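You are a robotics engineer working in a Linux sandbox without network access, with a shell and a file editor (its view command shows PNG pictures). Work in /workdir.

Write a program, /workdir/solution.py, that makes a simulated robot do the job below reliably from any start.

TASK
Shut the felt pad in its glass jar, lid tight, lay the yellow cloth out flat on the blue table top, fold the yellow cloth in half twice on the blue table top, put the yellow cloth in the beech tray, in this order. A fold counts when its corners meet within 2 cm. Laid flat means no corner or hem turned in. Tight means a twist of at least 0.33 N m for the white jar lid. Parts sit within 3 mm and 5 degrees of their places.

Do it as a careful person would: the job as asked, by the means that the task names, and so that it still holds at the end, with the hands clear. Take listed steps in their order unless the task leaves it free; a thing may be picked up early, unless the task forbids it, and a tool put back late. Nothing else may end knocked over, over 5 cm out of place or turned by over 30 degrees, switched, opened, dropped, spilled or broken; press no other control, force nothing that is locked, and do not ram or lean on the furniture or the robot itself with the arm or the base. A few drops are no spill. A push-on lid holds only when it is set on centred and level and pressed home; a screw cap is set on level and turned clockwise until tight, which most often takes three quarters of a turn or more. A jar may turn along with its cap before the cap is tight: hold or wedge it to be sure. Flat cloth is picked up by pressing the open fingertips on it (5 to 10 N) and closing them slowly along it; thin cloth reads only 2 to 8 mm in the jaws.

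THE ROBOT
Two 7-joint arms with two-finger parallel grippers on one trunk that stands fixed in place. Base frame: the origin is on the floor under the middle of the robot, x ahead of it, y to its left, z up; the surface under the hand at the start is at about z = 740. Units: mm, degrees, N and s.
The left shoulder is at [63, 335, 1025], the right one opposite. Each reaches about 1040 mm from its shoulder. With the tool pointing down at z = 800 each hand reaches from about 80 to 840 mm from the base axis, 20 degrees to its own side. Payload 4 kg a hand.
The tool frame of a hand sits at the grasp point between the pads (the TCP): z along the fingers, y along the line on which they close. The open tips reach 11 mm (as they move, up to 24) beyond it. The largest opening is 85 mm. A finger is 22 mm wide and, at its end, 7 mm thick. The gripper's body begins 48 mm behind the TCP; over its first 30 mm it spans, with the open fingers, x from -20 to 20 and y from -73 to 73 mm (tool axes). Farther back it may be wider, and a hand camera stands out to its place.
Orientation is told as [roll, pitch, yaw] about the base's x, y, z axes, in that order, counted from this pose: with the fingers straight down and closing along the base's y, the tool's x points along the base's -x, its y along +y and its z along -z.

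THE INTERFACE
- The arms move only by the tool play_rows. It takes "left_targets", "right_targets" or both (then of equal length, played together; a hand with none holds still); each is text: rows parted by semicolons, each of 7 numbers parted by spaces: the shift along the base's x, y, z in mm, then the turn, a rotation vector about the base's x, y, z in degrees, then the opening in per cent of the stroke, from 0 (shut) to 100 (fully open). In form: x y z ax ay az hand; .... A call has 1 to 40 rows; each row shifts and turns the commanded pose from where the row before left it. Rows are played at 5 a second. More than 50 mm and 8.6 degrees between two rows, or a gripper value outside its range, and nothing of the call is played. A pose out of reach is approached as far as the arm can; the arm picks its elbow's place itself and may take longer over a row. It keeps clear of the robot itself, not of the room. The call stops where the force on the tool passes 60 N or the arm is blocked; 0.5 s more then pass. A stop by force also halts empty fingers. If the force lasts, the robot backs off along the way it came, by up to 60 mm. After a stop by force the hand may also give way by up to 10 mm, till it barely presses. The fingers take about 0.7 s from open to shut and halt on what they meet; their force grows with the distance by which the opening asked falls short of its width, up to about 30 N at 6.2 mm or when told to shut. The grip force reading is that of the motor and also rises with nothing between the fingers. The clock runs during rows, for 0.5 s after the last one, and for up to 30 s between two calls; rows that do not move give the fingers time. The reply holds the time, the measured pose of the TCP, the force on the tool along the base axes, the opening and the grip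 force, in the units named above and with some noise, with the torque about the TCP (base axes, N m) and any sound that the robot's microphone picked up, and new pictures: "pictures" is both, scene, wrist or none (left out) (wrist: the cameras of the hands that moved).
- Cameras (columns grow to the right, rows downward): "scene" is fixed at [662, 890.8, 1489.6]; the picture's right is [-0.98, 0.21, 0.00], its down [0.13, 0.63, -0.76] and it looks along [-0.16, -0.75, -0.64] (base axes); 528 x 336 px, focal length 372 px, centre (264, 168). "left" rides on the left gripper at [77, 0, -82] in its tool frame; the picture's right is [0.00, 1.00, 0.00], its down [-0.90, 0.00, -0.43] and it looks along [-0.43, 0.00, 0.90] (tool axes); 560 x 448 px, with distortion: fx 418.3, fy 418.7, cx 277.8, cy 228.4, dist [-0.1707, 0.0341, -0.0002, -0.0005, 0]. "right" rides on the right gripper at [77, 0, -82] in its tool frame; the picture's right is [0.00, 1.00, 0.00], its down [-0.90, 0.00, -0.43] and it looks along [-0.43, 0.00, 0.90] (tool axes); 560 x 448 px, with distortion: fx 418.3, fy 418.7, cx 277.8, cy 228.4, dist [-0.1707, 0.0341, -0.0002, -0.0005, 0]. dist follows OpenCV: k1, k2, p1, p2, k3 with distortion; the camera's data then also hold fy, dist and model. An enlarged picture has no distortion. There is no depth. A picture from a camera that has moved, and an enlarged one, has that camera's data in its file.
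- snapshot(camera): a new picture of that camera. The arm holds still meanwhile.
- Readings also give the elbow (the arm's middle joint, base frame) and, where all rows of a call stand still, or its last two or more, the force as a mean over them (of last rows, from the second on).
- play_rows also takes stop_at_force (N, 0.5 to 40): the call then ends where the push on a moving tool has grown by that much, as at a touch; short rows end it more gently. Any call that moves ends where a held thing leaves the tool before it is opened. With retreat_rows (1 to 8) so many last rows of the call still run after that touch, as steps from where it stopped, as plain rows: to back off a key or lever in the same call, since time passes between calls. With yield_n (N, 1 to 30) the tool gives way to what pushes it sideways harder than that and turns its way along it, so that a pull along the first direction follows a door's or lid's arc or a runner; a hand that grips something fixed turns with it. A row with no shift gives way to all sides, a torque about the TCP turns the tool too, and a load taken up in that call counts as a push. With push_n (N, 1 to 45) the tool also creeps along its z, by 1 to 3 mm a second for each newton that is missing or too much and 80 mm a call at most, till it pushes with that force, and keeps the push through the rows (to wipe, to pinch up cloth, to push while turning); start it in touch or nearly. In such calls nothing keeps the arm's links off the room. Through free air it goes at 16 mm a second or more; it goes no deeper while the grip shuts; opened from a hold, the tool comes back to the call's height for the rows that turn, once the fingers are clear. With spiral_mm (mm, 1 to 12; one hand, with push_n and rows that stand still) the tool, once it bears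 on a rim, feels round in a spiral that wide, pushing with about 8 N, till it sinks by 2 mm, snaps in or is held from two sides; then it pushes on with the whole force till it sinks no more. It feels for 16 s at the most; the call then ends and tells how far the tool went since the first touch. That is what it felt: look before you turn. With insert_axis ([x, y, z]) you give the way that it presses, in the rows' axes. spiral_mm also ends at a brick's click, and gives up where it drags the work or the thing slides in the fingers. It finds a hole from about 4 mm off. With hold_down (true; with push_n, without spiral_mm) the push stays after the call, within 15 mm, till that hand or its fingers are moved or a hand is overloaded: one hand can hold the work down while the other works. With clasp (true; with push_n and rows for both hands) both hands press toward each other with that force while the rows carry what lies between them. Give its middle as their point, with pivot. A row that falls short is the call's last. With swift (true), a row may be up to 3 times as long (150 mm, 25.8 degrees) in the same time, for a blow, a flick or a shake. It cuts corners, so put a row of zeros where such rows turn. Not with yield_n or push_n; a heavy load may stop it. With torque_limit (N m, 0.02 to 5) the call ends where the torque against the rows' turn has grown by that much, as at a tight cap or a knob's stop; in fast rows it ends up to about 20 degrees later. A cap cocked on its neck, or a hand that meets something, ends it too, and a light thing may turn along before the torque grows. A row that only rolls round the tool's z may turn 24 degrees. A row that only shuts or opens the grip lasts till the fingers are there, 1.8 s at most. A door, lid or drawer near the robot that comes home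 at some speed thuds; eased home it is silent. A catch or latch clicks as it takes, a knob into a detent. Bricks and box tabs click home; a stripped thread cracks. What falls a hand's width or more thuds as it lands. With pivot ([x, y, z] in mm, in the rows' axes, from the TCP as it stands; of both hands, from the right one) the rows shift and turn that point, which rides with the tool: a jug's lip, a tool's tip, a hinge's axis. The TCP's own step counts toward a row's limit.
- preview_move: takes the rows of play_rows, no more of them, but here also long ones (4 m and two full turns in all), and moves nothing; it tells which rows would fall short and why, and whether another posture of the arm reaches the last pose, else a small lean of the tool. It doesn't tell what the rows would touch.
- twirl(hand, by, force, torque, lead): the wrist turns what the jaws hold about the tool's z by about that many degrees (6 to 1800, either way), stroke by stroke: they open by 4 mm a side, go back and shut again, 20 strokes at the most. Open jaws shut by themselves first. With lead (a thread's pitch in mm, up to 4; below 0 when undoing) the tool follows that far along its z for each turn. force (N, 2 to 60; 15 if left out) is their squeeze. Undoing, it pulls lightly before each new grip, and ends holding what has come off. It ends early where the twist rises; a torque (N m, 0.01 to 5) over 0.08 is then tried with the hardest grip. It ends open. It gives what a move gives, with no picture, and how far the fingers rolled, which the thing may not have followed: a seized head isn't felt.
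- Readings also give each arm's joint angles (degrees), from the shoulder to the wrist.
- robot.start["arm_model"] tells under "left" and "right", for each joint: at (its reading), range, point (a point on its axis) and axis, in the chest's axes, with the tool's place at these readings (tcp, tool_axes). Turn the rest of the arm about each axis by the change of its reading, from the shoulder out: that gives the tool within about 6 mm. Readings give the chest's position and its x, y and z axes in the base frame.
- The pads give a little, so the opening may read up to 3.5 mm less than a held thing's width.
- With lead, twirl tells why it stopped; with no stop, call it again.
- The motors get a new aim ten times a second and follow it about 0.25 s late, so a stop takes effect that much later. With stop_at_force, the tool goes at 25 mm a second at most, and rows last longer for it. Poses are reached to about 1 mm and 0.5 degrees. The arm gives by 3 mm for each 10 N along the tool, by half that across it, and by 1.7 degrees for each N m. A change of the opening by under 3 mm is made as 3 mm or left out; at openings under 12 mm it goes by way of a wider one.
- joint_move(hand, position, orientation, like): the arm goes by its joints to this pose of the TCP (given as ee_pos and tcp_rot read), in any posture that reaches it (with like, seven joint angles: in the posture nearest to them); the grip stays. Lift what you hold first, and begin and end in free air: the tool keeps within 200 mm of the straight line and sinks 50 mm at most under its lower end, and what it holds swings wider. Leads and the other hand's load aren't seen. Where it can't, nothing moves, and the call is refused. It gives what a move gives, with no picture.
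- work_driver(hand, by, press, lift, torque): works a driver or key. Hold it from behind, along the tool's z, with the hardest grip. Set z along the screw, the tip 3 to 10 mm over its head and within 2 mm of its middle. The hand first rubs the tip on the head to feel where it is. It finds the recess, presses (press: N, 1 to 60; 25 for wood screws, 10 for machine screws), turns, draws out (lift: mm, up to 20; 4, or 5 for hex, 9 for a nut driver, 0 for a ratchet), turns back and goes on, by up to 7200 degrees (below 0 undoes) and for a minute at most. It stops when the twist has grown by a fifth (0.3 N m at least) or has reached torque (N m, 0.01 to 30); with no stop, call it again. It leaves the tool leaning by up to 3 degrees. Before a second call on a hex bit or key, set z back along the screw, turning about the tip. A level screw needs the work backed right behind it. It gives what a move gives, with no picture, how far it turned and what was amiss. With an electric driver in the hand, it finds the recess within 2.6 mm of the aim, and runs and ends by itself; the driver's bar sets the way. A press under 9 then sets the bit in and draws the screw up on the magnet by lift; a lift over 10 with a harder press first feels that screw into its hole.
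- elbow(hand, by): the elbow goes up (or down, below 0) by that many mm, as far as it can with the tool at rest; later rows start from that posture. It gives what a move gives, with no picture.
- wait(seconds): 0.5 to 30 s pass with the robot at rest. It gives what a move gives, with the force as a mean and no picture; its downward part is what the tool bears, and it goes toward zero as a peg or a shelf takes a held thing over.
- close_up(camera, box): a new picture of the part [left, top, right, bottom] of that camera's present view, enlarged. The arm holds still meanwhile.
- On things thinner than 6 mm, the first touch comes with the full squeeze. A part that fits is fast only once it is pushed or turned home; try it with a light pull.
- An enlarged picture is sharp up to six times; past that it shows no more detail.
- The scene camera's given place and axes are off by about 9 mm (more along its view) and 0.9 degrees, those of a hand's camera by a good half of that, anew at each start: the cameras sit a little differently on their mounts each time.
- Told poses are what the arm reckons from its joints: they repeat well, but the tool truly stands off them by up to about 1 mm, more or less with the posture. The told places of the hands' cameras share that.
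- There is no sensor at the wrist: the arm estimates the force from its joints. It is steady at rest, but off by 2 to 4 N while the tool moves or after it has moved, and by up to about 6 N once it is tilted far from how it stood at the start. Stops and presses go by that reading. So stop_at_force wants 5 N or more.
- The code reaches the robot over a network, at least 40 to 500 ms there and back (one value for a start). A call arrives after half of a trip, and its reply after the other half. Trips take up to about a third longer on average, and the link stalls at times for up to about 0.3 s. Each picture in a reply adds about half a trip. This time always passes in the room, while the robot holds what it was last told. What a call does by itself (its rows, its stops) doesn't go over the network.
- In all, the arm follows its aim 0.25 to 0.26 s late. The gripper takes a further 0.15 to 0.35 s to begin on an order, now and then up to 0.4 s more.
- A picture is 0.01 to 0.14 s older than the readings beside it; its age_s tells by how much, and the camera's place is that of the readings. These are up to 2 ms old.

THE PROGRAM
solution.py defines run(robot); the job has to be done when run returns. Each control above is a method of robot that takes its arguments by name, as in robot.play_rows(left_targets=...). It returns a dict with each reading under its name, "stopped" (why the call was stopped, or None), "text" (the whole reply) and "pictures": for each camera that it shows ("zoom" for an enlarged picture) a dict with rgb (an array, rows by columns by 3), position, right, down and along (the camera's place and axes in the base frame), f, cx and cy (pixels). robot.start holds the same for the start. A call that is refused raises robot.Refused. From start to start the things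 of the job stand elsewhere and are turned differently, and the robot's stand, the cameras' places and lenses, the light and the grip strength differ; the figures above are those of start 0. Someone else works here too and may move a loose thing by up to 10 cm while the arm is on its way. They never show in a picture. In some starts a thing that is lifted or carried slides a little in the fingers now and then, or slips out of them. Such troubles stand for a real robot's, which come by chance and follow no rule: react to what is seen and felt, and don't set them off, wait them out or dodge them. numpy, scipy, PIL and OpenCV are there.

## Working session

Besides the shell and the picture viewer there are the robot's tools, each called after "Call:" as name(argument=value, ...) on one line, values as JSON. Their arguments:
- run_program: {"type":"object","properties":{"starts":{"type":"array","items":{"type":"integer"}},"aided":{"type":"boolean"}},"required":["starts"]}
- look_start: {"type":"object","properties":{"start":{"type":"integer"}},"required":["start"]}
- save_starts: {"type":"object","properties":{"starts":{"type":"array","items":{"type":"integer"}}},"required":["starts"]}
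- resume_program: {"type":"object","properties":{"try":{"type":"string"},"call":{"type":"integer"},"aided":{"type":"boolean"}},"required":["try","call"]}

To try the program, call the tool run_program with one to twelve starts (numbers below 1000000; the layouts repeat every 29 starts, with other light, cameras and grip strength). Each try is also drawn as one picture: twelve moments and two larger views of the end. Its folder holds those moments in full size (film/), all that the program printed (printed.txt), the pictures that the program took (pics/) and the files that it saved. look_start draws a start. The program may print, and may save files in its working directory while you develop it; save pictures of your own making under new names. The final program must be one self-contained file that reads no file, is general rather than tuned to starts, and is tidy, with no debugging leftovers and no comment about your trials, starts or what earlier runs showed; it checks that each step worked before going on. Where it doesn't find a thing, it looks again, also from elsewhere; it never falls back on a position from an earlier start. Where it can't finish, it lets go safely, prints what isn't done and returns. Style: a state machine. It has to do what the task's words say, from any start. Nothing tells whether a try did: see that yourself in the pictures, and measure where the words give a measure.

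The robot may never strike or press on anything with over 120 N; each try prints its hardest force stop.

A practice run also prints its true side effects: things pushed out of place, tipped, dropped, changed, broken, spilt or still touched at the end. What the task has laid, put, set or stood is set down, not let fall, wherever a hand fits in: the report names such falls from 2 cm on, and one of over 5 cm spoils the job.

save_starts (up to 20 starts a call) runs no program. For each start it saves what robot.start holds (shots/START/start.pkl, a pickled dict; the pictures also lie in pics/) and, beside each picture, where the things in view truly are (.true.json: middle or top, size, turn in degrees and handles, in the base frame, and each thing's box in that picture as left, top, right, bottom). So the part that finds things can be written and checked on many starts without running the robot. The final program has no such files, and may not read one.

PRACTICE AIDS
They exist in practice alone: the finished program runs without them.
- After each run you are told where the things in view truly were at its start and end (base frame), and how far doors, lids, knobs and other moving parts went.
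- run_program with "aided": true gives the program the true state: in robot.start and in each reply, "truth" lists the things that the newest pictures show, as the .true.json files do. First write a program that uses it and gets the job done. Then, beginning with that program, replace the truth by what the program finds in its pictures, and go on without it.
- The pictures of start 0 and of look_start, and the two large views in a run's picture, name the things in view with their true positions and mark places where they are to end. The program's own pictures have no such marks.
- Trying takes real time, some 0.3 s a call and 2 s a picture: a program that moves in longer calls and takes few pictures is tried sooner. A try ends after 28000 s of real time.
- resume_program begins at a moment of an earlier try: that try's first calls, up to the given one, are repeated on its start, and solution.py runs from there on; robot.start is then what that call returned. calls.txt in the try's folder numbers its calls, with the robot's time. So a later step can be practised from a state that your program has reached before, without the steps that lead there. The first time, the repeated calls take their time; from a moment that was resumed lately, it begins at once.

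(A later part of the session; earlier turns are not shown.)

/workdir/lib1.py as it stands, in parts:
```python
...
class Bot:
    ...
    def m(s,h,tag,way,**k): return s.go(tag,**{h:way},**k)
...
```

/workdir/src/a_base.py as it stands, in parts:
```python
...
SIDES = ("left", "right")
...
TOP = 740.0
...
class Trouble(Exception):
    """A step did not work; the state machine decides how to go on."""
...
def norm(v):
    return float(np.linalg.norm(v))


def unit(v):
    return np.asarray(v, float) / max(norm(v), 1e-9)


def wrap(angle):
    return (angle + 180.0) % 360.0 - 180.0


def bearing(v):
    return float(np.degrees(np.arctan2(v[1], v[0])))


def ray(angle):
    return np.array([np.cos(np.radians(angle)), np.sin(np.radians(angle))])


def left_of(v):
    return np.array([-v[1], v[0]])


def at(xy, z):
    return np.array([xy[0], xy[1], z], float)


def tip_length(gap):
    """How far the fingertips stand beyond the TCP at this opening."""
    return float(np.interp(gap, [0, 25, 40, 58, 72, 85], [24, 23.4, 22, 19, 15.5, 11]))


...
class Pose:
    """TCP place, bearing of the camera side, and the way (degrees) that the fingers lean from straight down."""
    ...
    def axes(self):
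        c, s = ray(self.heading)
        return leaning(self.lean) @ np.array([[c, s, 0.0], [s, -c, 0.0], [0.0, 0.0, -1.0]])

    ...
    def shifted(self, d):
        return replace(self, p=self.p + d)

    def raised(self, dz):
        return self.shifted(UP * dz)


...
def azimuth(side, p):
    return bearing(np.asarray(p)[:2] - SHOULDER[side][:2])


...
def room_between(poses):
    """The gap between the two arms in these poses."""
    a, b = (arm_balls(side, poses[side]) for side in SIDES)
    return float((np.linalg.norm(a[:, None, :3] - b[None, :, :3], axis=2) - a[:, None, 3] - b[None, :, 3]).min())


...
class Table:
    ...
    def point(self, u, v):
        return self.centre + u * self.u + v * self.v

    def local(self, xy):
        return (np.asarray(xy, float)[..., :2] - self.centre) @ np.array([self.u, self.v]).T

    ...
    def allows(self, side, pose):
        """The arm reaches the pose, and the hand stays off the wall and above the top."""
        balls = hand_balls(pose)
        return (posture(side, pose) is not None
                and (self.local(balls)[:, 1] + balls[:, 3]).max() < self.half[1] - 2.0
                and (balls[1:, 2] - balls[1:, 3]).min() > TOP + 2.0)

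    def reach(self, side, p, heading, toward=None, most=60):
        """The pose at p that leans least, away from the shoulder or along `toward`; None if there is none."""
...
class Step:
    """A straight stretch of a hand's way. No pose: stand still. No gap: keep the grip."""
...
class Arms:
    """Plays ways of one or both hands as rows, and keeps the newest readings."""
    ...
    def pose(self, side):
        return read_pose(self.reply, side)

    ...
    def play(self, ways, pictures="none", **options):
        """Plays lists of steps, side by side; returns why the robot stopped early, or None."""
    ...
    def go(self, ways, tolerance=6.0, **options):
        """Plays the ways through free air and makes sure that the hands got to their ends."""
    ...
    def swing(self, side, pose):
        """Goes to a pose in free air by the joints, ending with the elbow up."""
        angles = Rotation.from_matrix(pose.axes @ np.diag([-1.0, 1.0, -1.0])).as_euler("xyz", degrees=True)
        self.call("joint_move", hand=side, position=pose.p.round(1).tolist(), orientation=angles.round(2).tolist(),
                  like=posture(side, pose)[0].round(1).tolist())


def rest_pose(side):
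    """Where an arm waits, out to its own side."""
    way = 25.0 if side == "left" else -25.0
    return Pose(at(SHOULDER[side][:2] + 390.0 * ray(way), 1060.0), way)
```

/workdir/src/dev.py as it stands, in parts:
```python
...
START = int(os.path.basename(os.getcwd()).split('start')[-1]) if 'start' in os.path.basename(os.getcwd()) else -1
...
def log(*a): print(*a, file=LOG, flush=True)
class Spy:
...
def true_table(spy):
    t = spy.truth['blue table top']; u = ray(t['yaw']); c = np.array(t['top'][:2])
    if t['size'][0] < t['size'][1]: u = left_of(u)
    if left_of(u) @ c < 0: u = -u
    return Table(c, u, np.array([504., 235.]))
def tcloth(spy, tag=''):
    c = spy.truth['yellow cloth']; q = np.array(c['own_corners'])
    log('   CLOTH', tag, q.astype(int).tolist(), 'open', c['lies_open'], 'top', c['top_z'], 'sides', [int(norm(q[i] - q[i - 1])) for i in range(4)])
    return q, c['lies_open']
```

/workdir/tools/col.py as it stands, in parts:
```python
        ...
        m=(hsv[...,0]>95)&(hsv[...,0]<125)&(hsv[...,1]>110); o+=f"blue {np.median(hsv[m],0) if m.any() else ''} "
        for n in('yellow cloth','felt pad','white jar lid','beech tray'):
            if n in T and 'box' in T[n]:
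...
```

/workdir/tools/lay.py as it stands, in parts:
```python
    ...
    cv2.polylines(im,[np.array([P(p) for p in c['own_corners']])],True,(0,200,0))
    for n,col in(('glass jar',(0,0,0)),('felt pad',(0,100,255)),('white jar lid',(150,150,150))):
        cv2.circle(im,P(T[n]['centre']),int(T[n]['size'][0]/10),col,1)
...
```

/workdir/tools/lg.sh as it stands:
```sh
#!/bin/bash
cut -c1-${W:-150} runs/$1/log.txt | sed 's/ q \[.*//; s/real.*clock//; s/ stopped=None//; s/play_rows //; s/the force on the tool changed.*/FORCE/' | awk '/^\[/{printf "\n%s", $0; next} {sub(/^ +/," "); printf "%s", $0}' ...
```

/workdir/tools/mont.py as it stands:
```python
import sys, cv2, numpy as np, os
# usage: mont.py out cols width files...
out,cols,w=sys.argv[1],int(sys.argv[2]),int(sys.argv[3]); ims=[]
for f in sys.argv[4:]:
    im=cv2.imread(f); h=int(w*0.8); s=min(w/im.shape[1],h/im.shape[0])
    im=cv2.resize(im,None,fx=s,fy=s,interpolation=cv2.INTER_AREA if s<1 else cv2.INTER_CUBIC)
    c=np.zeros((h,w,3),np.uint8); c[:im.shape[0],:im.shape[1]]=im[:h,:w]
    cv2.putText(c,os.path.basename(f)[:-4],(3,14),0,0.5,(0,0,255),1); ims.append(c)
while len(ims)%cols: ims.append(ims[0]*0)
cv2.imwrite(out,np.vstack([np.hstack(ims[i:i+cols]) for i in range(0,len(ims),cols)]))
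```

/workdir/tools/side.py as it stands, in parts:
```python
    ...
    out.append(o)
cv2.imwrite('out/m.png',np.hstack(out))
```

```bash
cd /workdir; python - <<'EOF'
import json,glob
T={}
for s in range(40):
    for f in glob.glob(f'shots/{s}/pics/*.true.json'):
        for x in json.load(open(f))['things']:
            if x['name'] in('blue table top','beech tray'): T.setdefault(s%29,{}).setdefault(x['name'],x)
json.dump(T,open('tools/layouts.json','w'))
for s in sorted(T): print(s,[(v.get('top') or v.get('centre'),v['yaw']) for v in T[s].values()])
EOF
cat > src/exp1.py <<'EOF'
def look(A,T,side,xy,tag,height=560):
    a=azimuth(side,xy); cam=at(xy-ray(a)*60,TOP+height)
    for tilt in (32,38,44,50):
        P=Pose(cam,a,ray(a)*tilt); P=P.shifted(-P.axes@np.array([77,0,-82.]))
        if T.allows(side,P): break
    A.go({side:[Step(P,gap=0)]},pictures='both')
    return tcloth(A.robot,tag)
def pinch_pose(T,side,xy,close,w):
    best=None
    for h in (bearing(close)+90,bearing(close)-90):
        t=ray(h) if ray(h)@ray(azimuth(side,xy))>0 else -ray(h)
        P=T.reach(side,at(xy,TOP+26),h,t,most=45)
        if P is None: continue
        z=P.axes[:,2]; tl=np.radians(norm(P.lean))
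        P=replace(P,p=at(xy,TOP+2+11*np.sin(tl))-z*tip_length(w))
        cost=norm(P.lean)+abs(wrap(h-azimuth(side,xy)))*0.1
        if T.allows(side,P) and (best is None or cost<best[0]): best=(cost,P)
    return best and best[1]
def pinch(A,T,spots,w,push=7):
    # spots: side -> (centre xy, inward dir)
    P={}
    for s,(xy,d) in spots.items():
        for k in (0,20,-20,45,-45,70,-70,90):
            dd=ray(bearing(d)+k); P[s]=pinch_pose(T,s,xy,dd,w)
            if P[s]: spots[s]=(xy,dd); break
    if len(P)==2 and room_between(P)<5: 
        for s in P:
            pinch(A,T,{s:spots[s]},w); p=A.pose(s); 
            if s=='left':
                A.go({s:[Step(p.raised(40)),Step(T.reach(s,p.p+at(-T.u*110,60),p.heading))]})
        return
    A.go({s:[Step(P[s].raised(90),gap=w),Step(P[s].raised(25))] for s in P})
    A.play({s:[Step(P[s].raised(3),speed=60)] for s in P},stop_at_force=8)
    A.play({s:[Step(rows=3)] for s in P},push_n=push)
    A.play({s:[Step(A.pose(s).shifted(at(spots[s][1]*w/2,0)),gap=0,rows=int(w//6),ramp=True),Step(rows=2)] for s in P},push_n=push,pictures='wrist')
def release(A,T,sides,outs,w,press,extra=0):
    if press:
        A.play({s:[Step(rows=4)] for s in sides},push_n=press)
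        A.play({s:[Step(A.pose(s).shifted(at(outs[s]*w/2,0)),gap=w,rows=5,ramp=True),Step(A.pose(s).shifted(at(outs[s]*(w/2+extra),0)),rows=3)] for s in sides},push_n=press)
    else: A.play({s:[Step(gap=w,rows=3)] for s in sides})
    A.play({s:[Step(A.pose(s).raised(70))] for s in sides},pictures='wrist')
def flat_pose(T,s,xy,z,h):
    t=ray(h) if ray(h)@ray(azimuth(s,xy))>0 else -ray(h)
    P=T.reach(s,at(xy,z),h,t) or T.reach(s,at(xy,z),h)
    if P is None: raise Trouble(f'no pose {s} {xy} {z}')
    return P
def run(robot):
    robot=Spy(robot); A=Arms(robot)
    for k,v in json.load(open('/workdir/tools/layouts.json'))[str(START%29)].items(): robot.truth.setdefault(k,v)
    T=true_table(robot); V=bearing(T.v)
    i=STARTS.index(START); w=(30,40)[i%2]; inset=(8,14,-2)[i//2%3]; press=(4,0)[i//6]
    log('PARAM',w,inset,press)
    for s in SIDES: A.swing(s,rest_pose(s))
    tr=robot.truth['beech tray']; tu=T.local(tr['centre'])[0]-130*(abs(ray(tr['yaw'])@T.u)+abs(left_of(ray(tr['yaw']))@T.u))
    uc=tu-200; log('uc',uc)
    slots=[-180,-90,0,90]
    things={n:np.array(robot.truth[n]['centre'][:2]) for n in('glass jar','white jar lid','felt pad')}
    for n,z,g in(('glass jar',790,50),('white jar lid',763,50),('felt pad',768,28)):
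        p=things[n]
        if T.local(p)[0]<uc-220: continue
        q=max((T.point(-470,v) for v in slots),key=lambda q:min(norm(q-o) for o in things.values()))
        a=flat_pose(T,'left',p,z,azimuth('left',p)); b=replace(a,p=at(q,z+1),heading=a.heading)
        A.play({'left':[Step(a.raised(100),gap=80),Step(a),Step(gap=g,rows=3),Step(a.raised(100))]})
        A.play({'left':[Step(b.raised(100)),Step(b),Step(gap=80,rows=3),Step(b.raised(100))]}); things[n]=q
    zone=T.point(uc,-50)
    def corners(q,pair):
        a,b=sorted(pair,key=lambda k:T.local(q[k])[0]); out={}
        for s,k,o in(('left',a,b),('right',b,a)):
            n=(2*k-o)%4; e=unit(q[o][:2]-q[k][:2]); f=unit(q[n][:2]-q[k][:2])
            if abs(e@f)<0.35 and norm(q[o]-q[k])>240:
                f=unit(f-e*(e@f)); out[s]=(q[k][:2]+e*(inset+w/2)+f*9,e)
            else:
                d=unit(q[:,:2].mean(0)-q[k][:2]); out[s]=(q[k][:2]+d*(w/2+8),d)
        return out
    out={'left':-T.u,'right':T.u}
    for it in range(5):
        q,op=look(A,T,'left',zone,f'look{it}')
        if op>0.96: break
        if it==0: pair=max([(k,(k+1)%4) for k in range(4)],key=lambda p:min(norm(q[k,:2]-np.array(robot.truth['yellow cloth']['centre'][:2])) for k in p))
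        else: pair=max([(k,(k+1)%4) for k in range(4)],key=lambda p:sum(T.local(q[k])[1] for k in p))
        try:
            pinch(A,T,corners(q,pair),w if it else 45)
            half=150-max(inset,0)-w-(0 if it else 10)
            def both(v,z,half=half,**k): return {s:Step(flat_pose(T,s,T.point(uc,v)+out[s]*half,z,V),**k) for s in SIDES}
            def way(*a): return {s:[x[s] for x in a] for s in SIDES}
            A.play({s:[Step(A.pose(s).raised(60))] for s in SIDES})
            A.play(way(both(0,1000,half-15),both(150,1090,half-15),both(150,1090,half-15,rows=3)))
            A.play(way(both(150,1090,half+25,speed=10)),stop_at_force=5,pictures='scene')
            half=norm(A.pose('left').p-A.pose('right').p)/2-2; log('half',half)
            A.play(way(both(130,1060,half,speed=120),both(-170,790,half,speed=140),both(-195,767,half,speed=60)),pictures='scene')
            release(A,T,SIDES,out,w,4,10)
        except Trouble as e:
            log('TROUBLE',e); A.play({s:[Step(gap=50,rows=3),Step(A.pose(s).raised(50))] for s in SIDES})
        A.play({'right':[Step(rest_pose('right'))],'left':[Step(A.pose('left').raised(80))]})
    else: return
    pair=max([(k,(k+1)%4) for k in range(4)],key=lambda p:sum(T.local(q[k])[1] for k in p))
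    sp=corners(q,pair); pinch(A,T,sp,w)
    near=[k for k in range(4) if k not in pair]
    f=unit(q[near,:2].mean(0)-q[list(pair),:2].mean(0)); L=norm(q[near,:2].mean(0)-q[list(pair),:2].mean(0))-18
    P={s:A.pose(s) for s in SIDES}
    A.play({s:[Step(flat_pose(T,s,P[s].p[:2]+f*L*a,z,P[s].heading),speed=120) for a,z in((.1,805),(.4,885),(.6,885),(.92,795),(1,769))] for s in SIDES},pictures='scene')
    release(A,T,SIDES,{s:-sp[s][1] for s in SIDES},w,press)
    A.play({'right':[Step(rest_pose('right'))],'left':[Step(A.pose('left').raised(80))]})
    q,op=look(A,T,'left',zone,'fold1')
STARTS=[0,1,2,5,6,7,14,19,20,21,26,28]
EOF
cat > tools/b.sh <<'EOF'
#!/bin/bash
# build: b.sh file...
cd /workdir/src; cat "$@" > ../solution.py; cd ..; python -m py_compile solution.py && python -m pyflakes solution.py 2>/dev/null | grep -v "imported but\|redefinition" | head; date
EOF
chmod +x tools/b.sh; tools/b.sh a_base.py dev.py exp1.py
```

```text
0 [([573.0, -310.0, 757.0], -62.0), ([600.0, 10.0, 740.0], 90.0)]
1 [([650.0, -90.0, 740.0], 90.0), ([565.0, -375.0, 757.0], -89.0)]
2 [([700.0, -90.0, 740.0], 90.0), ([753.0, -402.0, 757.0], -69.0)]
3 [([700.0, -140.0, 740.0], 90.0)]
4 [([343.0, -748.0, 757.0], -141.0)]
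5 [([600.0, 10.0, 740.0], 90.0), ([596.0, -304.0, 757.0], -117.0)]
6 [([650.0, -140.0, 740.0], 90.0), ([630.0, -443.0, 757.0], -77.0)]
7 [([500.0, -40.0, 740.0], 90.0), ([421.0, -255.0, 757.0], -93.0)]
8 [([650.0, -40.0, 740.0], 90.0), ([702.0, -265.0, 757.0], -65.0)]
9 [([582.0, -290.0, 757.0], -109.0)]
10 [([559.0, 502.0, 740.0], 135.0)]
11 [([431.0, -559.0, 740.0], 45.0), ([186.0, -709.0, 757.0], -120.0)]
14 [([700.0, 10.0, 740.0], 90.0), ([737.0, -285.0, 757.0], -83.0)]
16 [([594.0, 467.0, 740.0], 135.0)]
17 [([650.0, 10.0, 740.0], 90.0), ([622.0, -207.0, 757.0], -78.0)]
18 [([700.0, -40.0, 740.0], 90.0), ([672.0, -291.0, 757.0], -56.0)]
19 [([500.0, -40.0, 740.0], 90.0), ([480.0, -266.0, 757.0], -74.0)]
20 [([500.0, -40.0, 740.0], 90.0), ([566.0, -330.0, 757.0], -93.0)]
21 [([500.0, -40.0, 740.0], 90.0), ([511.0, -319.0, 757.0], -99.0)]
22 [([573.0, -559.0, 740.0], 45.0), ([400.0, -677.0, 757.0], -122.0)]
23 [([650.0, -90.0, 740.0], 90.0), ([623.0, -310.0, 757.0], -104.0)]
25 [([600.0, -40.0, 740.0], 90.0), ([613.0, -296.0, 757.0], -124.0)]
26 [([650.0, -90.0, 740.0], 90.0), ([679.0, -391.0, 757.0], -110.0)]
27 [([626.0, -374.0, 757.0], -78.0)]
28 [([700.0, 10.0, 740.0], 90.0), ([648.0, -279.0, 757.0], -94.0)]
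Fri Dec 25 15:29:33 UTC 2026
```

Call:
run_program(starts=[0,1,2,5,6,7,14,19,20,21,26,28], aided=true)

```text
start 0: the program ran to its end; ended at 251 s after 83 calls; force stops 0; side effects: none; picture: runs/014_start0/film.png
truly, at the start (base frame, mm): glass jar middle [453.0, 191.0, 770.0], turned -68.0 degrees; felt pad middle [549.0, 279.0, 752.0], turned -8.0 degrees; white jar lid middle [563.0, 424.0, 747.0], turned -176.0 degrees; yellow cloth middle [593.0, 35.0, 763.0], its own corners [[574.0, 23.0, 741.0], [547.0, -93.0, 741.0], [671.0, 83.0, 741.0], [580.0, 193.0, 741.0]], 27% lying open; cloth tray top [573.0, -310.0, 746.0], turned -62.0 degrees; beech tray middle [573.0, -310.0, 757.0], turned -62.0 degrees
truly, at the end (base frame, mm): glass jar middle [420.0, 481.0, 770.0], turned -68.0 degrees; felt pad middle [690.0, 480.0, 752.0], turned -8.0 degrees; white jar lid middle [563.0, 424.0, 747.0], turned -176.0 degrees; yellow cloth middle [536.0, 96.0, 744.0], its own corners [[374.0, 217.0, 747.0], [670.0, 208.0, 741.0], [673.0, -113.0, 741.0], [402.0, -44.0, 744.0]], 75% lying open; blue table top top [600.0, 10.0, 740.0], turned 90.0 degrees; cloth tray top [573.0, -310.0, 746.0], turned -62.0 degrees; beech tray middle [573.0, -310.0, 757.0], turned -62.0 degrees

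start 1: the program ran to its end; ended at 254 s after 83 calls; force stops 0; side effects: none; picture: runs/014_start1/film.png
truly, at the start (base frame, mm): glass jar middle [484.0, 370.0, 770.0], turned 10.0 degrees; felt pad middle [564.0, 238.0, 752.0], turned -35.0 degrees; white jar lid middle [613.0, 140.0, 747.0], turned 20.0 degrees; yellow cloth middle [601.0, -11.0, 762.0], its own corners [[583.0, 0.0, 741.0], [535.0, -122.0, 741.0], [710.0, -72.0, 741.0], [640.0, 126.0, 741.0]], 26% lying open; blue table top top [650.0, -90.0, 740.0], turned 90.0 degrees; cloth tray top [565.0, -375.0, 746.0], turned -89.0 degrees; beech tray middle [565.0, -375.0, 757.0], turned -89.0 degrees
truly, at the end (base frame, mm): glass jar middle [484.0, 370.0, 770.0], turned 10.0 degrees; felt pad middle [564.0, 238.0, 752.0], turned -35.0 degrees; white jar lid middle [740.0, 381.0, 747.0], turned 27.0 degrees; yellow cloth middle [587.0, -166.0, 750.0], its own corners [[551.0, -185.0, 741.0], [531.0, -142.0, 774.0], [737.0, -129.0, 751.0], [754.0, -147.0, 750.0]], 39% lying open; blue table top top [650.0, -90.0, 740.0], turned 90.0 degrees; cloth tray top [565.0, -375.0, 746.0], turned -89.0 degrees; beech tray middle [565.0, -375.0, 757.0], turned -89.0 degrees

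start 2: the program ran to its end; ended at 244 s after 93 calls; force stops 0; side effects: none; picture: runs/014_start2/film.png
truly, at the start (base frame, mm): glass jar middle [612.0, 187.0, 770.0], turned -160.0 degrees; felt pad middle [550.0, 278.0, 752.0], turned -2.0 degrees; white jar lid middle [770.0, 248.0, 747.0], turned 6.0 degrees; yellow cloth middle [717.0, 25.0, 761.0], its own corners [[686.0, 22.0, 741.0], [735.0, -98.0, 766.0], [781.0, -11.0, 741.0], [741.0, 164.0, 741.0]], 25% lying open; blue table top top [700.0, -90.0, 740.0], turned 90.0 degrees; cloth tray top [753.0, -402.0, 746.0], turned -69.0 degrees; beech tray middle [753.0, -402.0, 757.0], turned -69.0 degrees
truly, at the end (base frame, mm): glass jar middle [612.0, 188.0, 770.0], turned -160.0 degrees; felt pad middle [550.0, 278.0, 752.0], turned -2.0 degrees; white jar lid middle [770.0, 248.0, 747.0], turned 6.0 degrees; yellow cloth middle [628.0, -162.0, 751.0], its own corners [[799.0, -124.0, 746.0], [808.0, -86.0, 748.0], [625.0, -209.0, 753.0], [517.0, -206.0, 761.0]], 32% lying open; blue table top top [700.0, -90.0, 740.0], turned 90.0 degrees; cloth tray top [753.0, -402.0, 746.0], turned -69.0 degrees

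start 5: the program ran to its end; ended at 241 s after 84 calls; force stops 0; side effects: none; picture: runs/014_start5/film.png
truly, at the start (base frame, mm): glass jar middle [706.0, 251.0, 770.0], turned 171.0 degrees; felt pad middle [463.0, 374.0, 752.0], turned -146.0 degrees; white jar lid middle [563.0, 424.0, 747.0], turned -58.0 degrees; yellow cloth middle [631.0, 142.0, 766.0], its own corners [[628.0, 128.0, 741.0], [583.0, 27.0, 741.0], [718.0, 101.0, 741.0], [662.0, 266.0, 741.0]], 19% lying open; blue table top top [600.0, 10.0, 740.0], turned 90.0 degrees; cloth tray top [596.0, -304.0, 746.0], turned -117.0 degrees; beech tray middle [596.0, -304.0, 757.0], turned -117.0 degrees
truly, at the end (base frame, mm): glass jar middle [691.0, 481.0, 770.0], turned 172.0 degrees; felt pad middle [463.0, 374.0, 752.0], turned -146.0 degrees; white jar lid middle [563.0, 424.0, 747.0], turned -58.0 degrees; yellow cloth middle [518.0, 218.0, 758.0], its own corners [[658.0, 151.0, 741.0], [599.0, 206.0, 741.0], [574.0, 217.0, 778.0], [596.0, 266.0, 741.0]], 20% lying open; blue table top top [600.0, 10.0, 740.0], turned 90.0 degrees; cloth tray top [596.0, -304.0, 746.0], turned -117.0 degrees; beech tray middle [596.0, -304.0, 757.0], turned -117.0 degrees

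start 6: the program ran to its end; ended at 223 s after 81 calls; force stops 0; side effects: none; picture: runs/014_start6/film.png
truly, at the start (base frame, mm): glass jar middle [513.0, 202.0, 770.0], turned -173.0 degrees; felt pad middle [548.0, 94.0, 752.0], turned -114.0 degrees; white jar lid middle [616.0, 199.0, 747.0], turned -53.0 degrees; yellow cloth middle [709.0, -32.0, 762.0], its own corners [[690.0, -24.0, 741.0], [634.0, -136.0, 741.0], [815.0, -52.0, 742.0], [799.0, 54.0, 741.0]], 26% lying open; blue table top top [650.0, -140.0, 740.0], turned 90.0 degrees; cloth tray top [630.0, -443.0, 746.0], turned -77.0 degrees; beech tray middle [630.0, -443.0, 757.0], turned -77.0 degrees
truly, at the end (base frame, mm): glass jar middle [513.0, 202.0, 770.0], turned -173.0 degrees; felt pad middle [741.0, 329.0, 752.0], turned -114.0 degrees; white jar lid middle [620.0, 211.0, 747.0], turned -37.0 degrees; yellow cloth middle [662.0, -183.0, 750.0], its own corners [[767.0, -192.0, 756.0], [619.0, -95.0, 741.0], [715.0, -179.0, 763.0], [470.0, -246.0, 743.0]], 38% lying open; blue table top top [650.0, -140.0, 740.0], turned 90.0 degrees; cloth tray top [630.0, -443.0, 746.0], turned -77.0 degrees; beech tray middle [630.0, -443.0, 757.0], turned -77.0 degrees

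start 7: the program ran to its end; ended at 246 s after 79 calls; force stops 0; side effects: none; picture: runs/014_start7/film.png
truly, at the start (base frame, mm): glass jar middle [381.0, 299.0, 770.0], turned 128.0 degrees; felt pad middle [298.0, 364.0, 752.0], turned 154.0 degrees; white jar lid middle [493.0, 299.0, 747.0], turned -155.0 degrees; yellow cloth middle [469.0, 27.0, 766.0], its own corners [[457.0, 13.0, 741.0], [423.0, -101.0, 741.0], [555.0, -61.0, 741.0], [531.0, 160.0, 741.0]], 27% lying open; blue table top top [500.0, -40.0, 740.0], turned 90.0 degrees; cloth tray top [421.0, -255.0, 746.0], turned -93.0 degrees; beech tray middle [421.0, -255.0, 757.0], turned -93.0 degrees
truly, at the end (base frame, mm): glass jar middle [591.0, 429.0, 770.0], turned 127.0 degrees; felt pad middle [298.0, 364.0, 752.0], turned 154.0 degrees; yellow cloth middle [649.0, -24.0, 763.0], its own corners [[580.0, -124.0, 753.0], [596.0, -65.0, 782.0], [624.0, -77.0, 741.0], [692.0, -17.0, 751.0]], 18% lying open; blue table top top [500.0, -40.0, 740.0], turned 90.0 degrees; cloth tray top [421.0, -255.0, 746.0], turned -93.0 degrees; beech tray middle [421.0, -255.0, 757.0], turned -93.0 degrees

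start 14: the program ran to its end; ended at 327 s after 92 calls; force stops 0; side effects: none; picture: runs/014_start14/film.png
truly, at the start (base frame, mm): glass jar middle [724.0, 261.0, 770.0], turned 117.0 degrees; felt pad middle [502.0, 148.0, 752.0], turned -169.0 degrees; white jar lid middle [620.0, 305.0, 747.0], turned 122.0 degrees; yellow cloth middle [693.0, 32.0, 761.0], its own corners [[663.0, 40.0, 741.0], [612.0, -66.0, 741.0], [771.0, 5.0, 741.0], [724.0, 128.0, 741.0]], 26% lying open; blue table top top [700.0, 10.0, 740.0], turned 90.0 degrees; cloth tray top [737.0, -285.0, 746.0], turned -83.0 degrees; beech tray middle [737.0, -285.0, 757.0], turned -83.0 degrees
truly, at the end (base frame, mm): glass jar middle [761.0, 407.0, 770.0], turned 118.0 degrees; felt pad middle [525.0, 477.0, 752.0], turned -158.0 degrees; white jar lid middle [651.0, 354.0, 747.0], turned 139.0 degrees; yellow cloth middle [688.0, 208.0, 751.0], its own corners [[825.0, 238.0, 744.0], [731.0, 298.0, 741.0], [742.0, 174.0, 753.0], [480.0, 224.0, 749.0]], 32% lying open; blue table top top [700.0, 10.0, 740.0], turned 90.0 degrees; cloth tray top [737.0, -285.0, 746.0], turned -83.0 degrees

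start 19: the program ran to its end; ended at 280 s after 91 calls; force stops 0; side effects: none; picture: runs/014_start19/film.png
truly, at the start (base frame, mm): glass jar middle [512.0, 301.0, 770.0], turned -129.0 degrees; felt pad middle [362.0, 278.0, 752.0], turned -149.0 degrees; white jar lid middle [372.0, 354.0, 747.0], turned -73.0 degrees; yellow cloth middle [468.0, 33.0, 762.0], its own corners [[456.0, 57.0, 741.0], [386.0, -50.0, 741.0], [558.0, -9.0, 742.0], [563.0, 110.0, 741.0]], 21% lying open; blue table top top [500.0, -40.0, 740.0], turned 90.0 degrees; cloth tray top [480.0, -266.0, 746.0], turned -74.0 degrees; beech tray middle [480.0, -266.0, 757.0], turned -74.0 degrees
truly, at the end (base frame, mm): glass jar middle [591.0, 429.0, 770.0], turned -133.0 degrees; felt pad middle [321.0, 431.0, 752.0], turned -148.0 degrees; white jar lid middle [372.0, 354.0, 747.0], turned -73.0 degrees; yellow cloth middle [358.0, 37.0, 748.0], its own corners [[469.0, -64.0, 761.0], [443.0, 190.0, 757.0], [374.0, 199.0, 755.0], [405.0, -5.0, 751.0]], 43% lying open; blue table top top [500.0, -40.0, 740.0], turned 90.0 degrees; cloth tray top [480.0, -266.0, 746.0], turned -74.0 degrees; beech tray middle [480.0, -266.0, 757.0], turned -74.0 degrees

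start 20: the program ran to its end; ended at 180 s after 65 calls; force stops 1, the hardest at 60 N; side effects: none; picture: runs/014_start20/film.png
truly, at the start (base frame, mm): glass jar middle [584.0, 212.0, 770.0], turned 70.0 degrees; felt pad middle [395.0, 94.0, 752.0], turned -66.0 degrees; white jar lid middle [436.0, 321.0, 747.0], turned 2.0 degrees; yellow cloth middle [572.0, 6.0, 762.0], its own corners [[545.0, 24.0, 741.0], [480.0, -81.0, 741.0], [653.0, -26.0, 742.0], [663.0, 129.0, 767.0]], 22% lying open; blue table top top [500.0, -40.0, 740.0], turned 90.0 degrees; cloth tray top [566.0, -330.0, 746.0], turned -93.0 degrees; beech tray middle [566.0, -330.0, 757.0], turned -93.0 degrees
truly, at the end (base frame, mm): glass jar middle [592.0, 430.0, 770.0], turned 70.0 degrees; felt pad middle [319.0, 431.0, 752.0], turned -64.0 degrees; white jar lid middle [436.0, 321.0, 747.0], turned 2.0 degrees; yellow cloth middle [373.0, 159.0, 758.0], its own corners [[487.0, 189.0, 741.0], [407.0, 105.0, 742.0], [390.0, 146.0, 755.0], [459.0, 185.0, 741.0]], 18% lying open; cloth tray top [566.0, -330.0, 746.0], turned -93.0 degrees; beech tray middle [566.0, -330.0, 757.0], turned -93.0 degrees

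start 21: the program ran to its end; ended at 232 s after 86 calls; force stops 0; side effects: none; picture: runs/014_start21/film.png
truly, at the start (base frame, mm): glass jar middle [657.0, 199.0, 770.0], turned -136.0 degrees; felt pad middle [553.0, 244.0, 752.0], turned 88.0 degrees; white jar lid middle [471.0, 296.0, 747.0], turned -38.0 degrees; yellow cloth middle [478.0, -6.0, 764.0], its own corners [[459.0, -1.0, 741.0], [409.0, -119.0, 741.0], [559.0, -28.0, 758.0], [570.0, 98.0, 741.0]], 21% lying open; blue table top top [500.0, -40.0, 740.0], turned 90.0 degrees; cloth tray top [511.0, -319.0, 746.0], turned -99.0 degrees; beech tray middle [511.0, -319.0, 757.0], turned -99.0 degrees
truly, at the end (base frame, mm): glass jar middle [372.0, 385.0, 770.0], turned -166.0 degrees; felt pad middle [590.0, 429.0, 752.0], turned 88.0 degrees; white jar lid middle [471.0, 296.0, 747.0], turned -38.0 degrees; yellow cloth middle [409.0, 153.0, 750.0], its own corners [[434.0, 153.0, 751.0], [365.0, 251.0, 742.0], [536.0, 172.0, 741.0], [597.0, 115.0, 764.0]], 36% lying open; blue table top top [500.0, -40.0, 740.0], turned 90.0 degrees; cloth tray top [511.0, -319.0, 746.0], turned -99.0 degrees; beech tray middle [511.0, -319.0, 757.0], turned -99.0 degrees

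start 26: the program ran to its end; ended at 185 s after 69 calls; force stops 0; side effects: none; picture: runs/014_start26/film.png
truly, at the start (base frame, mm): glass jar middle [567.0, 163.0, 770.0], turned -117.0 degrees; felt pad middle [640.0, 313.0, 752.0], turned -115.0 degrees; white jar lid middle [479.0, 311.0, 747.0], turned -100.0 degrees; yellow cloth middle [695.0, 1.0, 762.0], its own corners [[678.0, 10.0, 741.0], [589.0, -85.0, 741.0], [787.0, -66.0, 741.0], [830.0, 84.0, 741.0]], 29% lying open; blue table top top [650.0, -90.0, 740.0], turned 90.0 degrees; cloth tray top [679.0, -391.0, 746.0], turned -110.0 degrees; beech tray middle [679.0, -391.0, 757.0], turned -110.0 degrees
truly, at the end (base frame, mm): glass jar middle [741.0, 380.0, 770.0], turned -118.0 degrees; felt pad middle [640.0, 313.0, 752.0], turned -115.0 degrees; white jar lid middle [479.0, 311.0, 747.0], turned -100.0 degrees; yellow cloth middle [637.0, -143.0, 750.0], its own corners [[735.0, -260.0, 741.0], [458.0, -194.0, 742.0], [727.0, -180.0, 741.0], [657.0, -68.0, 746.0]], 38% lying open; blue table top top [650.0, -90.0, 740.0], turned 90.0 degrees; cloth tray top [679.0, -391.0, 746.0], turned -110.0 degrees; beech tray middle [679.0, -391.0, 757.0], turned -110.0 degrees

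start 28: the program ran to its end; ended at 243 s after 95 calls; force stops 0; side effects: pad jar is still touched; picture: runs/014_start28/film.png
truly, at the start (base frame, mm): glass jar middle [607.0, 236.0, 770.0], turned 167.0 degrees; felt pad middle [774.0, 293.0, 752.0], turned 50.0 degrees; white jar lid middle [571.0, 346.0, 747.0], turned -25.0 degrees; yellow cloth middle [735.0, 92.0, 762.0], its own corners [[707.0, 96.0, 741.0], [670.0, -17.0, 741.0], [822.0, 68.0, 741.0], [805.0, 238.0, 741.0]], 24% lying open; blue table top top [700.0, 10.0, 740.0], turned 90.0 degrees; cloth tray top [648.0, -279.0, 746.0], turned -94.0 degrees; beech tray middle [648.0, -279.0, 757.0], turned -94.0 degrees
truly, at the end (base frame, mm): glass jar middle [506.0, 222.0, 919.0], turned 180.0 degrees; felt pad middle [774.0, 293.0, 752.0], turned 50.0 degrees; white jar lid middle [571.0, 346.0, 747.0], turned -25.0 degrees; yellow cloth middle [641.0, -61.0, 754.0], its own corners [[594.0, -72.0, 754.0], [766.0, -18.0, 741.0], [717.0, -126.0, 741.0], [502.0, -75.0, 741.0]], 28% lying open; cloth tray top [648.0, -279.0, 746.0], turned -94.0 degrees; beech tray middle [648.0, -279.0, 757.0], turned -94.0 degrees
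```

```bash
cd /workdir; for s in 0 1 2 5 6 7 14 19 20 21 26 28; do echo "== $s $(grep PARAM runs/014_start$s/log.txt) : $(grep -h 'CLOTH\|TROUBLE\|half\|held thing\|out of reach' runs/014_start$s/log.txt | sed 's/.*open \([0-9.]*\) top.*/[\1]/; s/.*held thing.*/LOST/; s/.*out of reach.*(row [0-9]*: \([a-z0-9 ,]*\).*/<\1>/; s/half \([0-9]*\).*/h\1/; s/TROUBLE \(.\{30\}\).*/T:\1/' | tr '\n' ' ')"; done; sed -n 8,48p runs/014_start1/log.txt | cut -c1-250
```

```text
== 0 PARAM 30 8 4 : [0.27] LOST h125 [0.33] h134 [0.32] h110 [0.43] h135 [0.43] h107 LOST 
== 1 PARAM 40 8 4 : [0.26] h114 [0.76] h123 [0.67] h125 [0.44] LOST h125 [0.31] LOST h123 
== 2 PARAM 30 14 4 : [0.25] LOST h119 [0.28] h128 [0.32] h129 [0.31] LOST h128 [0.47] LOST h128 
== 5 PARAM 40 14 4 : [0.19] h108 [0.83] h114 [0.64] h118 [0.41] h119 [0.19] h119 
== 6 PARAM 30 -2 4 : [0.26] h132 [0.26] h142 [0.36] h143 [0.37] h142 [0.79] h142 
== 7 PARAM 40 -2 4 : [0.27] h122 [0.95] h133 [0.85] h132 [0.84] h118 [0.29] h134 T:no pose left [305.  215.7] 767 
== 14 PARAM 30 8 0 : <joint 4 at its end > [0.26] h124 [0.48] LOST h136 [0.2] h135 [0.34] h135 [0.29] LOST h133 
== 19 PARAM 40 8 0 : [0.21] h115 [0.27] h124 T:no pose left [305.  219.1] 767 [0.16] LOST h124 T:no pose left [305.  219.8] 767 [0.19] h124 TROUBLE no pose left [305. 219.] 767 [0.21] h95 
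== 20 PARAM 30 14 0 : [0.22] h118 [0.56] h129 [0.18] <the arm would meet the other arm> <the arm would meet the other arm> T:stopped in row 2 (left hand):  [0.18] <the arm would meet the other arm> <the arm would meet the other arm> TROUBLE a hand fell short of its aim [0.18] LOST LOST 
== 21 PARAM 40 14 0 : <joint 4 at its end > [0.21] h108 [0.48] h119 [0.21] h118 [0.32] h116 [0.51] h118 
== 26 PARAM 30 -2 0 : [0.29] h133 [0.66] h143 [0.64] h143 [0.31] LOST LOST [0.31] h143 
== 28 PARAM 40 -2 0 : <joint 4 at its end > [0.24] h122 [0.31] h133 [0.31] h133 [0.3] LOST h132 [0.29] h132 
   CLOTH look0 [[583, 0, 741], [535, -122, 741], [710, -72, 741], [641, 130, 741]] open 0.26 top 810.0 sides [142, 131, 182, 213]
[6] 33.3s 12r pinch<pinch  |l [687.3 -53.2 789.1] h-101 l[-2 -9] F[ 0.9 -1.8  0.8] Mz-0.16 gap 45.2/0
[7] 34.9s 2r pinch<pinch {'stop_at_force': 8} |l [687.3 -54.7 767.7] h-101 l[-2 -9] F[ 0.   0.4 -0.5] Mz0.0 gap 45.2/0
[8] 36.2s 3r pinch<pinch {'push_n': 7} |l [687.8 -55.5 764.7] h-101 l[-2 -9] F[ 0.8 -0.7  6.6] Mz0.01 gap 45.6/1
[9] 38.9s 9r pinch<pinch {'pictures': 'wrist', 'push_n': 7} |l [666.  -52.3 767.2] h-101 l[-1 -9] F[ 1.3 -1.5  6.5] Mz-0.1 gap 2.7/33
[10] 40.5s 4r pinch<run  |l [664.2  58.9 823.2] h-101 l[0 0] F[ 2.2 -1.4  0.9] Mz-0.04 gap 2.7/33
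[11] 43.9s 13r pinch<pinch  |r [552.4 -98.7 788.7] h-38 l[0 0] F[-0.2  0.1  0.1] Mz0.12 gap 45.2/0
[12] 45.5s 2r pinch<pinch {'stop_at_force': 8} |r [ 551.7 -100.6  765.5] h-38 l[0 0] F[-1.3  0.7  1.2] Mz0.14 gap 45.2/0
[13] 46.9s 3r pinch<pinch {'push_n': 7} |r [ 551.9 -100.2  763.9] h-38 l[0 0] F[-0.5 -0.3  6.3] Mz0.17 gap 45.6/1
[14] 49.4s 9r pinch<pinch {'pictures': 'wrist', 'push_n': 7} |r [566.3 -83.3 766.1] h-38 l[0 0] F[-3.6 -2.7  7.2] Mz0.09 gap 2.3/33
[15] 50.7s 2r run<<module>  |l [664.5  59.  882.7] h-101 l[0 0] F[ 1.3 -0.5  1. ] Mz-0.12 gap 2.7/32 |r [565.5 -83.  822.8] h-38 l[0 0] F[-1.   0.5 -1.9] Mz0.08 gap 2.3/32
[16] 55.9s 22r run<<module>  |l [ 799.8   33.6 1090.8] h-0 l[33  0] F[ 2.  -1.   2.4] Mz-0.01 gap 2.7/33 |r [ 799.6 -119.8 1090.4] h-0 l[27  0] F[-2.8  0.5  0.6] Mz0.04 gap 2.3/33
[17] 60.9s 21r run<<module> {'pictures': 'scene', 'stop_at_force': 5} |l [ 801.2   73.7 1090.2] h0 l[30  0] F[ 0.2 -1.4  1.2] Mz0.03 gap 2.7/32 |r [ 799.9 -159.8 1090.5] h0 l[27  0] F[-1.7  2.7  1.4] Mz-0.07 gap 2.3/33
half 114.75190576603022
[18] 65.8s 20r run<<module> {'pictures': 'scene'} |l [455.7  71.6 769.6] h-0 l[0 0] F[ 2.8 -0.7  4. ] Mz-0.07 gap 2.7/33 |r [ 453.9 -157.4  767. ] h0 l[0 0] F[-1.1  0.9  1.9] Mz0.08 gap 2.3/33
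[19] 67.5s 4r release<run {'push_n': 4} |l [455.5  71.6 769.6] h-0 l[0 0] F[ 2.9 -0.6  3.8] Mz-0.07 gap 2.7/33 |r [ 454.3 -157.2  766.5] h0 l[0 0] F[-2.   0.6  4.2] Mz0.15 gap 2.3/33
[20] 69.8s 8r release<run {'push_n': 4} |l [454.4 100.4 765.1] h-1 l[0 0] F[ 0.7 -3.2  3.4] Mz-0.01 gap 39.9/1 |r [ 455.  -186.9  763.7] h0 l[0 0] F[-1.1  3.4  2.3] Mz0.22 gap 39.9/0
[21] 71.2s 2r release<run {'pictures': 'wrist'} |l [454.3 101.7 833.7] h-1 l[0 0] F[ 1.  -0.5 -0.5] Mz0.03 gap 39.9/0 |r [ 454.3 -187.3  832.9] h0 l[0 0] F[-1.6  0.8 -0.5] Mz0.05 gap 39.5/0
[22] 74.2s 9r run<<module>  |l [454.3 102.  914.2] h-1 l[0 0] F[ 0.3 -0.1 -0.6] Mz-0.03 gap 39.9/0 |r [ 416.7 -499.7 1060.5] h-25 l[0 0] F[ 0.6  1.3 -1. ] Mz-0.01 gap 39.5/0
[23] 76.4s 7r look<run {'pictures': 'both'} |l [ 533.2    4.  1189.5] h-35 l[ 26 -18] F[ 0.5 -1.1  0.3] Mz0.09 gap 0.0/27
   CLOTH look1 [[733, -153, 741], [401, -217, 743], [470, 128, 742], [625, 136, 741]] open 0.76 top 768.0 sides [308, 338, 351, 155]
[24] 80.2s 14r pinch<run  |l [626.3 107.6 788.2] h21 l[0 0] F[ 1.5 -0.2  0.5] Mz0.01 gap 39.9/0 |r [ 714.7 -129.9  789.5] h20 l[0 0] F[-0.2  0.6 -0.7] Mz0.03 gap 39.5/0
[25] 81.9s 2r pinch<run {'stop_at_force': 8} |l [627.1 106.5 767.8] h21 l[0 0] F[ 0.7 -0.7  1.4] Mz0.13 gap 39.9/0 |r [ 714.  -129.6  765.4] h20 l[0 0] F[0.9 0.9 0.4] Mz0.16 gap 39.5/0
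[26] 83.3s 3r pinch<run {'push_n': 7} |l [627.5 106.2 764.6] h21 l[0 0] F[ 0.1 -1.9  4.4] Mz0.06 gap 39.9/0 |r [ 715.4 -129.2  764. ] h20 l[0 0] F[-1.8 -1.5  6. ] Mz0.15 gap 39.9/1
[27] 85.7s 8r pinch<run {'pictures': 'wrist', 'push_n': 7} |l [635.2  88.4 766.4] h21 l[0 0] F[0.2 0.8 7.2] Mz0.02 gap 3.0/8 |r [ 709.4 -112.3  765.4] h21 l[0 0] F[ 0.8 -1.8  5.8] Mz0.02 gap 1.1/33
[28] 87.1s 2r run<<module>  |l [633.8  87.5 822. ] h21 l[0 0] F[ 0.7 -1.3  1. ] Mz0.05 gap 1.9/4 |r [ 706.8 -111.3  819.4] h21 l[0 0] F[-1.2  0.6 -1.1] Mz0.13 gap 0.8/33
[29] 90.4s 13r run<<module>  |l [ 800.3   43.7 1090. ] h-0 l[33  0] F[ 0.8 -0.3  0.4] Mz-0.06 gap 1.9/4 |r [ 800.2 -130.  1089.8] h-0 l[27  0] F[-1.4  1.8  0.9] Mz0.01 gap 0.8/34
[30] 95.5s 21r run<<module> {'pictures': 'scene', 'stop_at_force': 5} |l [ 799.8   82.2 1090.2] h0 l[30  0] F[ 1.7 -3.6  0.9] Mz-0.04 gap 1.9/4 |r [ 800.  -168.6 1089.9] h-0 l[27  0] F[-1.5  4.4 -0.2] Mz0.02 gap 0.8/33
half 123.40012958526
[31] 100.3s 20r run<<module> {'pictures': 'scene'} |l [457.   82.  769.6] h0 l[0 0] F[ 1.1 -0.5  6.3] Mz-0.03 gap 1.9/4 |r [ 454.9 -167.4  767.2] h-0 l[0 0] F[-0.4 -0.2 -0.2] Mz0.19 gap 0.0/26
[32] 102.0s 4r release<run {'push_n': 4} |l [456.   82.2 770. ] h0 l[0 0] F[ 1.4 -0.2  3.8] Mz-0.07 gap 1.9/3 |r [ 455.3 -167.2  766.1] h-0 l[0 0] F[-0.1 -0.6  4.4] Mz0.17 gap 0.0/27
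[33] 104.4s 8r release<run {'push_n': 4} |l [454.7 110.  766.1] h-0 l[0 0] F[-0.6 -5.4  1.2] Mz-0.06 gap 40.7/2 |r [ 455.4 -196.1  764.4] h0 l[0 0] F[0.9 4.9 4.1] Mz0.1 gap 40.7/2
[34] 105.7s 2r release<run {'pictures': 'wrist'} |l [455.2 113.2 836.1] h0 l[0 0] F[ 1.  -0.6  0.4] Mz-0.17 gap 39.9/0 |r [ 455.2 -197.2  833. ] h-0 l[0 0] F[-1.3  0.1 -0.5] Mz-0.12 gap 40.3/0
[35] 108.5s 9r run<<module>  |l [455.3 112.4 916.3] h-0 l[0 0] F[ 0.1 -1.8 -0.8] Mz-0.09 gap 39.9/0 |r [ 415.6 -500.1 1060. ] h-25 l[0 0] F[ 0.8  1.5 -2.1] Mz0.06 gap 40.3/0
[36] 110.7s 7r look<run {'pictures': 'both'} |l [ 532.6    4.1 1189.5] h-35 l[ 26 -18] F[-0.2 -2.4  1.1] Mz0.08 gap 0.0/25
   CLOTH look2 [[478, -191, 743], [757, -153, 741], [575, 108, 741], [490, 148, 745]] open 0.67 top 782.0 sides [339, 281, 318, 94]
[37] 114.5s 14r pinch<run  |l [575.5  79.7 788.8] h0 l[0 0] F[ 0.5 -0.6 -0.3] Mz0.0 gap 39.9/0 |r [ 735.2 -137.4  790.2] h54 l[0 0] F[-1.9 -1.2 -0.6] Mz0.0 gap 40.3/0
[38] 116.2s 2r pinch<run {'stop_at_force': 8} |l [574.1  80.5 766.4] h-0 l[0 0] F[ 1.  -2.1 -1.5] Mz-0.01 gap 39.9/0 |r [ 733.6 -136.8  766. ] h54 l[0 0] F[-1.7  0.1 -1.2] Mz0.25 gap 40.3/0
[39] 117.6s 3r pinch<run {'push_n': 7} |l [575.3  79.7 763.8] h-0 l[0 0] F[-2.3 -0.2  8.2] Mz0.03 gap 40.3/1 |r [ 734.5 -136.1  763.6] h54 l[0 0] F[-2.8 -1.   8.2] Mz0.12 gap 40.3/0
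[40] 120.0s 8r pinch<run {'pictures': 'wrist', 'push_n': 7} |l [576.1  60.1 765.7] h-0 l[0 0] F[ 0.4 -1.   5.5] Mz0.03 gap 1.9/33 |r [ 720.2 -126.1  765.4] h54 l[0 0] F[ 0.3 -1.5  7.5] Mz-0.02 gap 2.7/9
[41] 121.3s 2r run<<module>  |l [574.1  60.5 821.3] h-0 l[0 0] F[ 0.6 -0.6  0.4] Mz0.04 gap 1.9/33 |r [ 717.2 -125.1  819. ] h54 l[0 0] F[ 0.   1.1 -2.1] Mz0.2 gap 2.3/8
```

```bash
cd /workdir; cat > tools/looks.py <<'EOF'
import sys,glob,os,subprocess
run=sys.argv[1]; n=int(sys.argv[2]); fs=[]
for s in sys.argv[3:]:
    L=[f for f in sorted(glob.glob(f'runs/{run}_start{s}/pics/*_left.png')) if os.path.exists(f.replace('_left','_scene')) and not os.path.exists(f.replace('_left','_right'))]
    L=L[:n]; fs+=L+[L[-1]]*(n-len(L))
subprocess.run(['python','tools/mont.py','out/m.png',str(n),str(1600//n)]+fs)
EOF
python tools/looks.py 014 5 1 5 7 26 6; grep -h CLOTH runs/014_start{5,7}/log.txt
```

```text
   CLOTH look0 [[628, 128, 741], [583, 28, 741], [718, 101, 741], [661, 272, 741]] open 0.19 top 822.0 sides [147, 109, 153, 180]
   CLOTH look1 [[712, -96, 741], [377, -74, 741], [393, 139, 743], [713, 215, 757]] open 0.83 top 759.0 sides [311, 335, 213, 329]
   CLOTH look2 [[417, -64, 743], [637, -87, 752], [637, 124, 741], [405, 216, 772]] open 0.64 top 775.0 sides [281, 221, 211, 251]
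   CLOTH look3 [[601, -93, 741], [402, -104, 751], [704, -124, 741], [603, 44, 756]] open 0.41 top 782.0 sides [137, 199, 302, 196]
   CLOTH look4 [[630, 129, 755], [574, 194, 741], [544, 210, 782], [561, 252, 741]] open 0.19 top 801.0 sides [141, 86, 53, 61]
   CLOTH look0 [[457, 13, 741], [423, -101, 741], [555, -61, 741], [531, 160, 741]] open 0.27 top 823.0 sides [164, 118, 137, 222]
   CLOTH look1 [[648, -101, 741], [298, -105, 741], [286, 219, 761], [624, 276, 742]] open 0.95 top 761.0 sides [377, 350, 324, 343]
   CLOTH look2 [[318, -77, 748], [569, -88, 751], [573, 283, 741], [321, 257, 747]] open 0.85 top 774.0 sides [334, 251, 371, 253]
   CLOTH look3 [[558, -103, 741], [297, -71, 743], [333, 277, 743], [540, 233, 741]] open 0.84 top 760.0 sides [336, 262, 349, 211]
   CLOTH look4 [[275, -103, 775], [544, -118, 745], [422, 39, 743], [564, -18, 741]] open 0.29 top 780.0 sides [303, 271, 198, 153]
```

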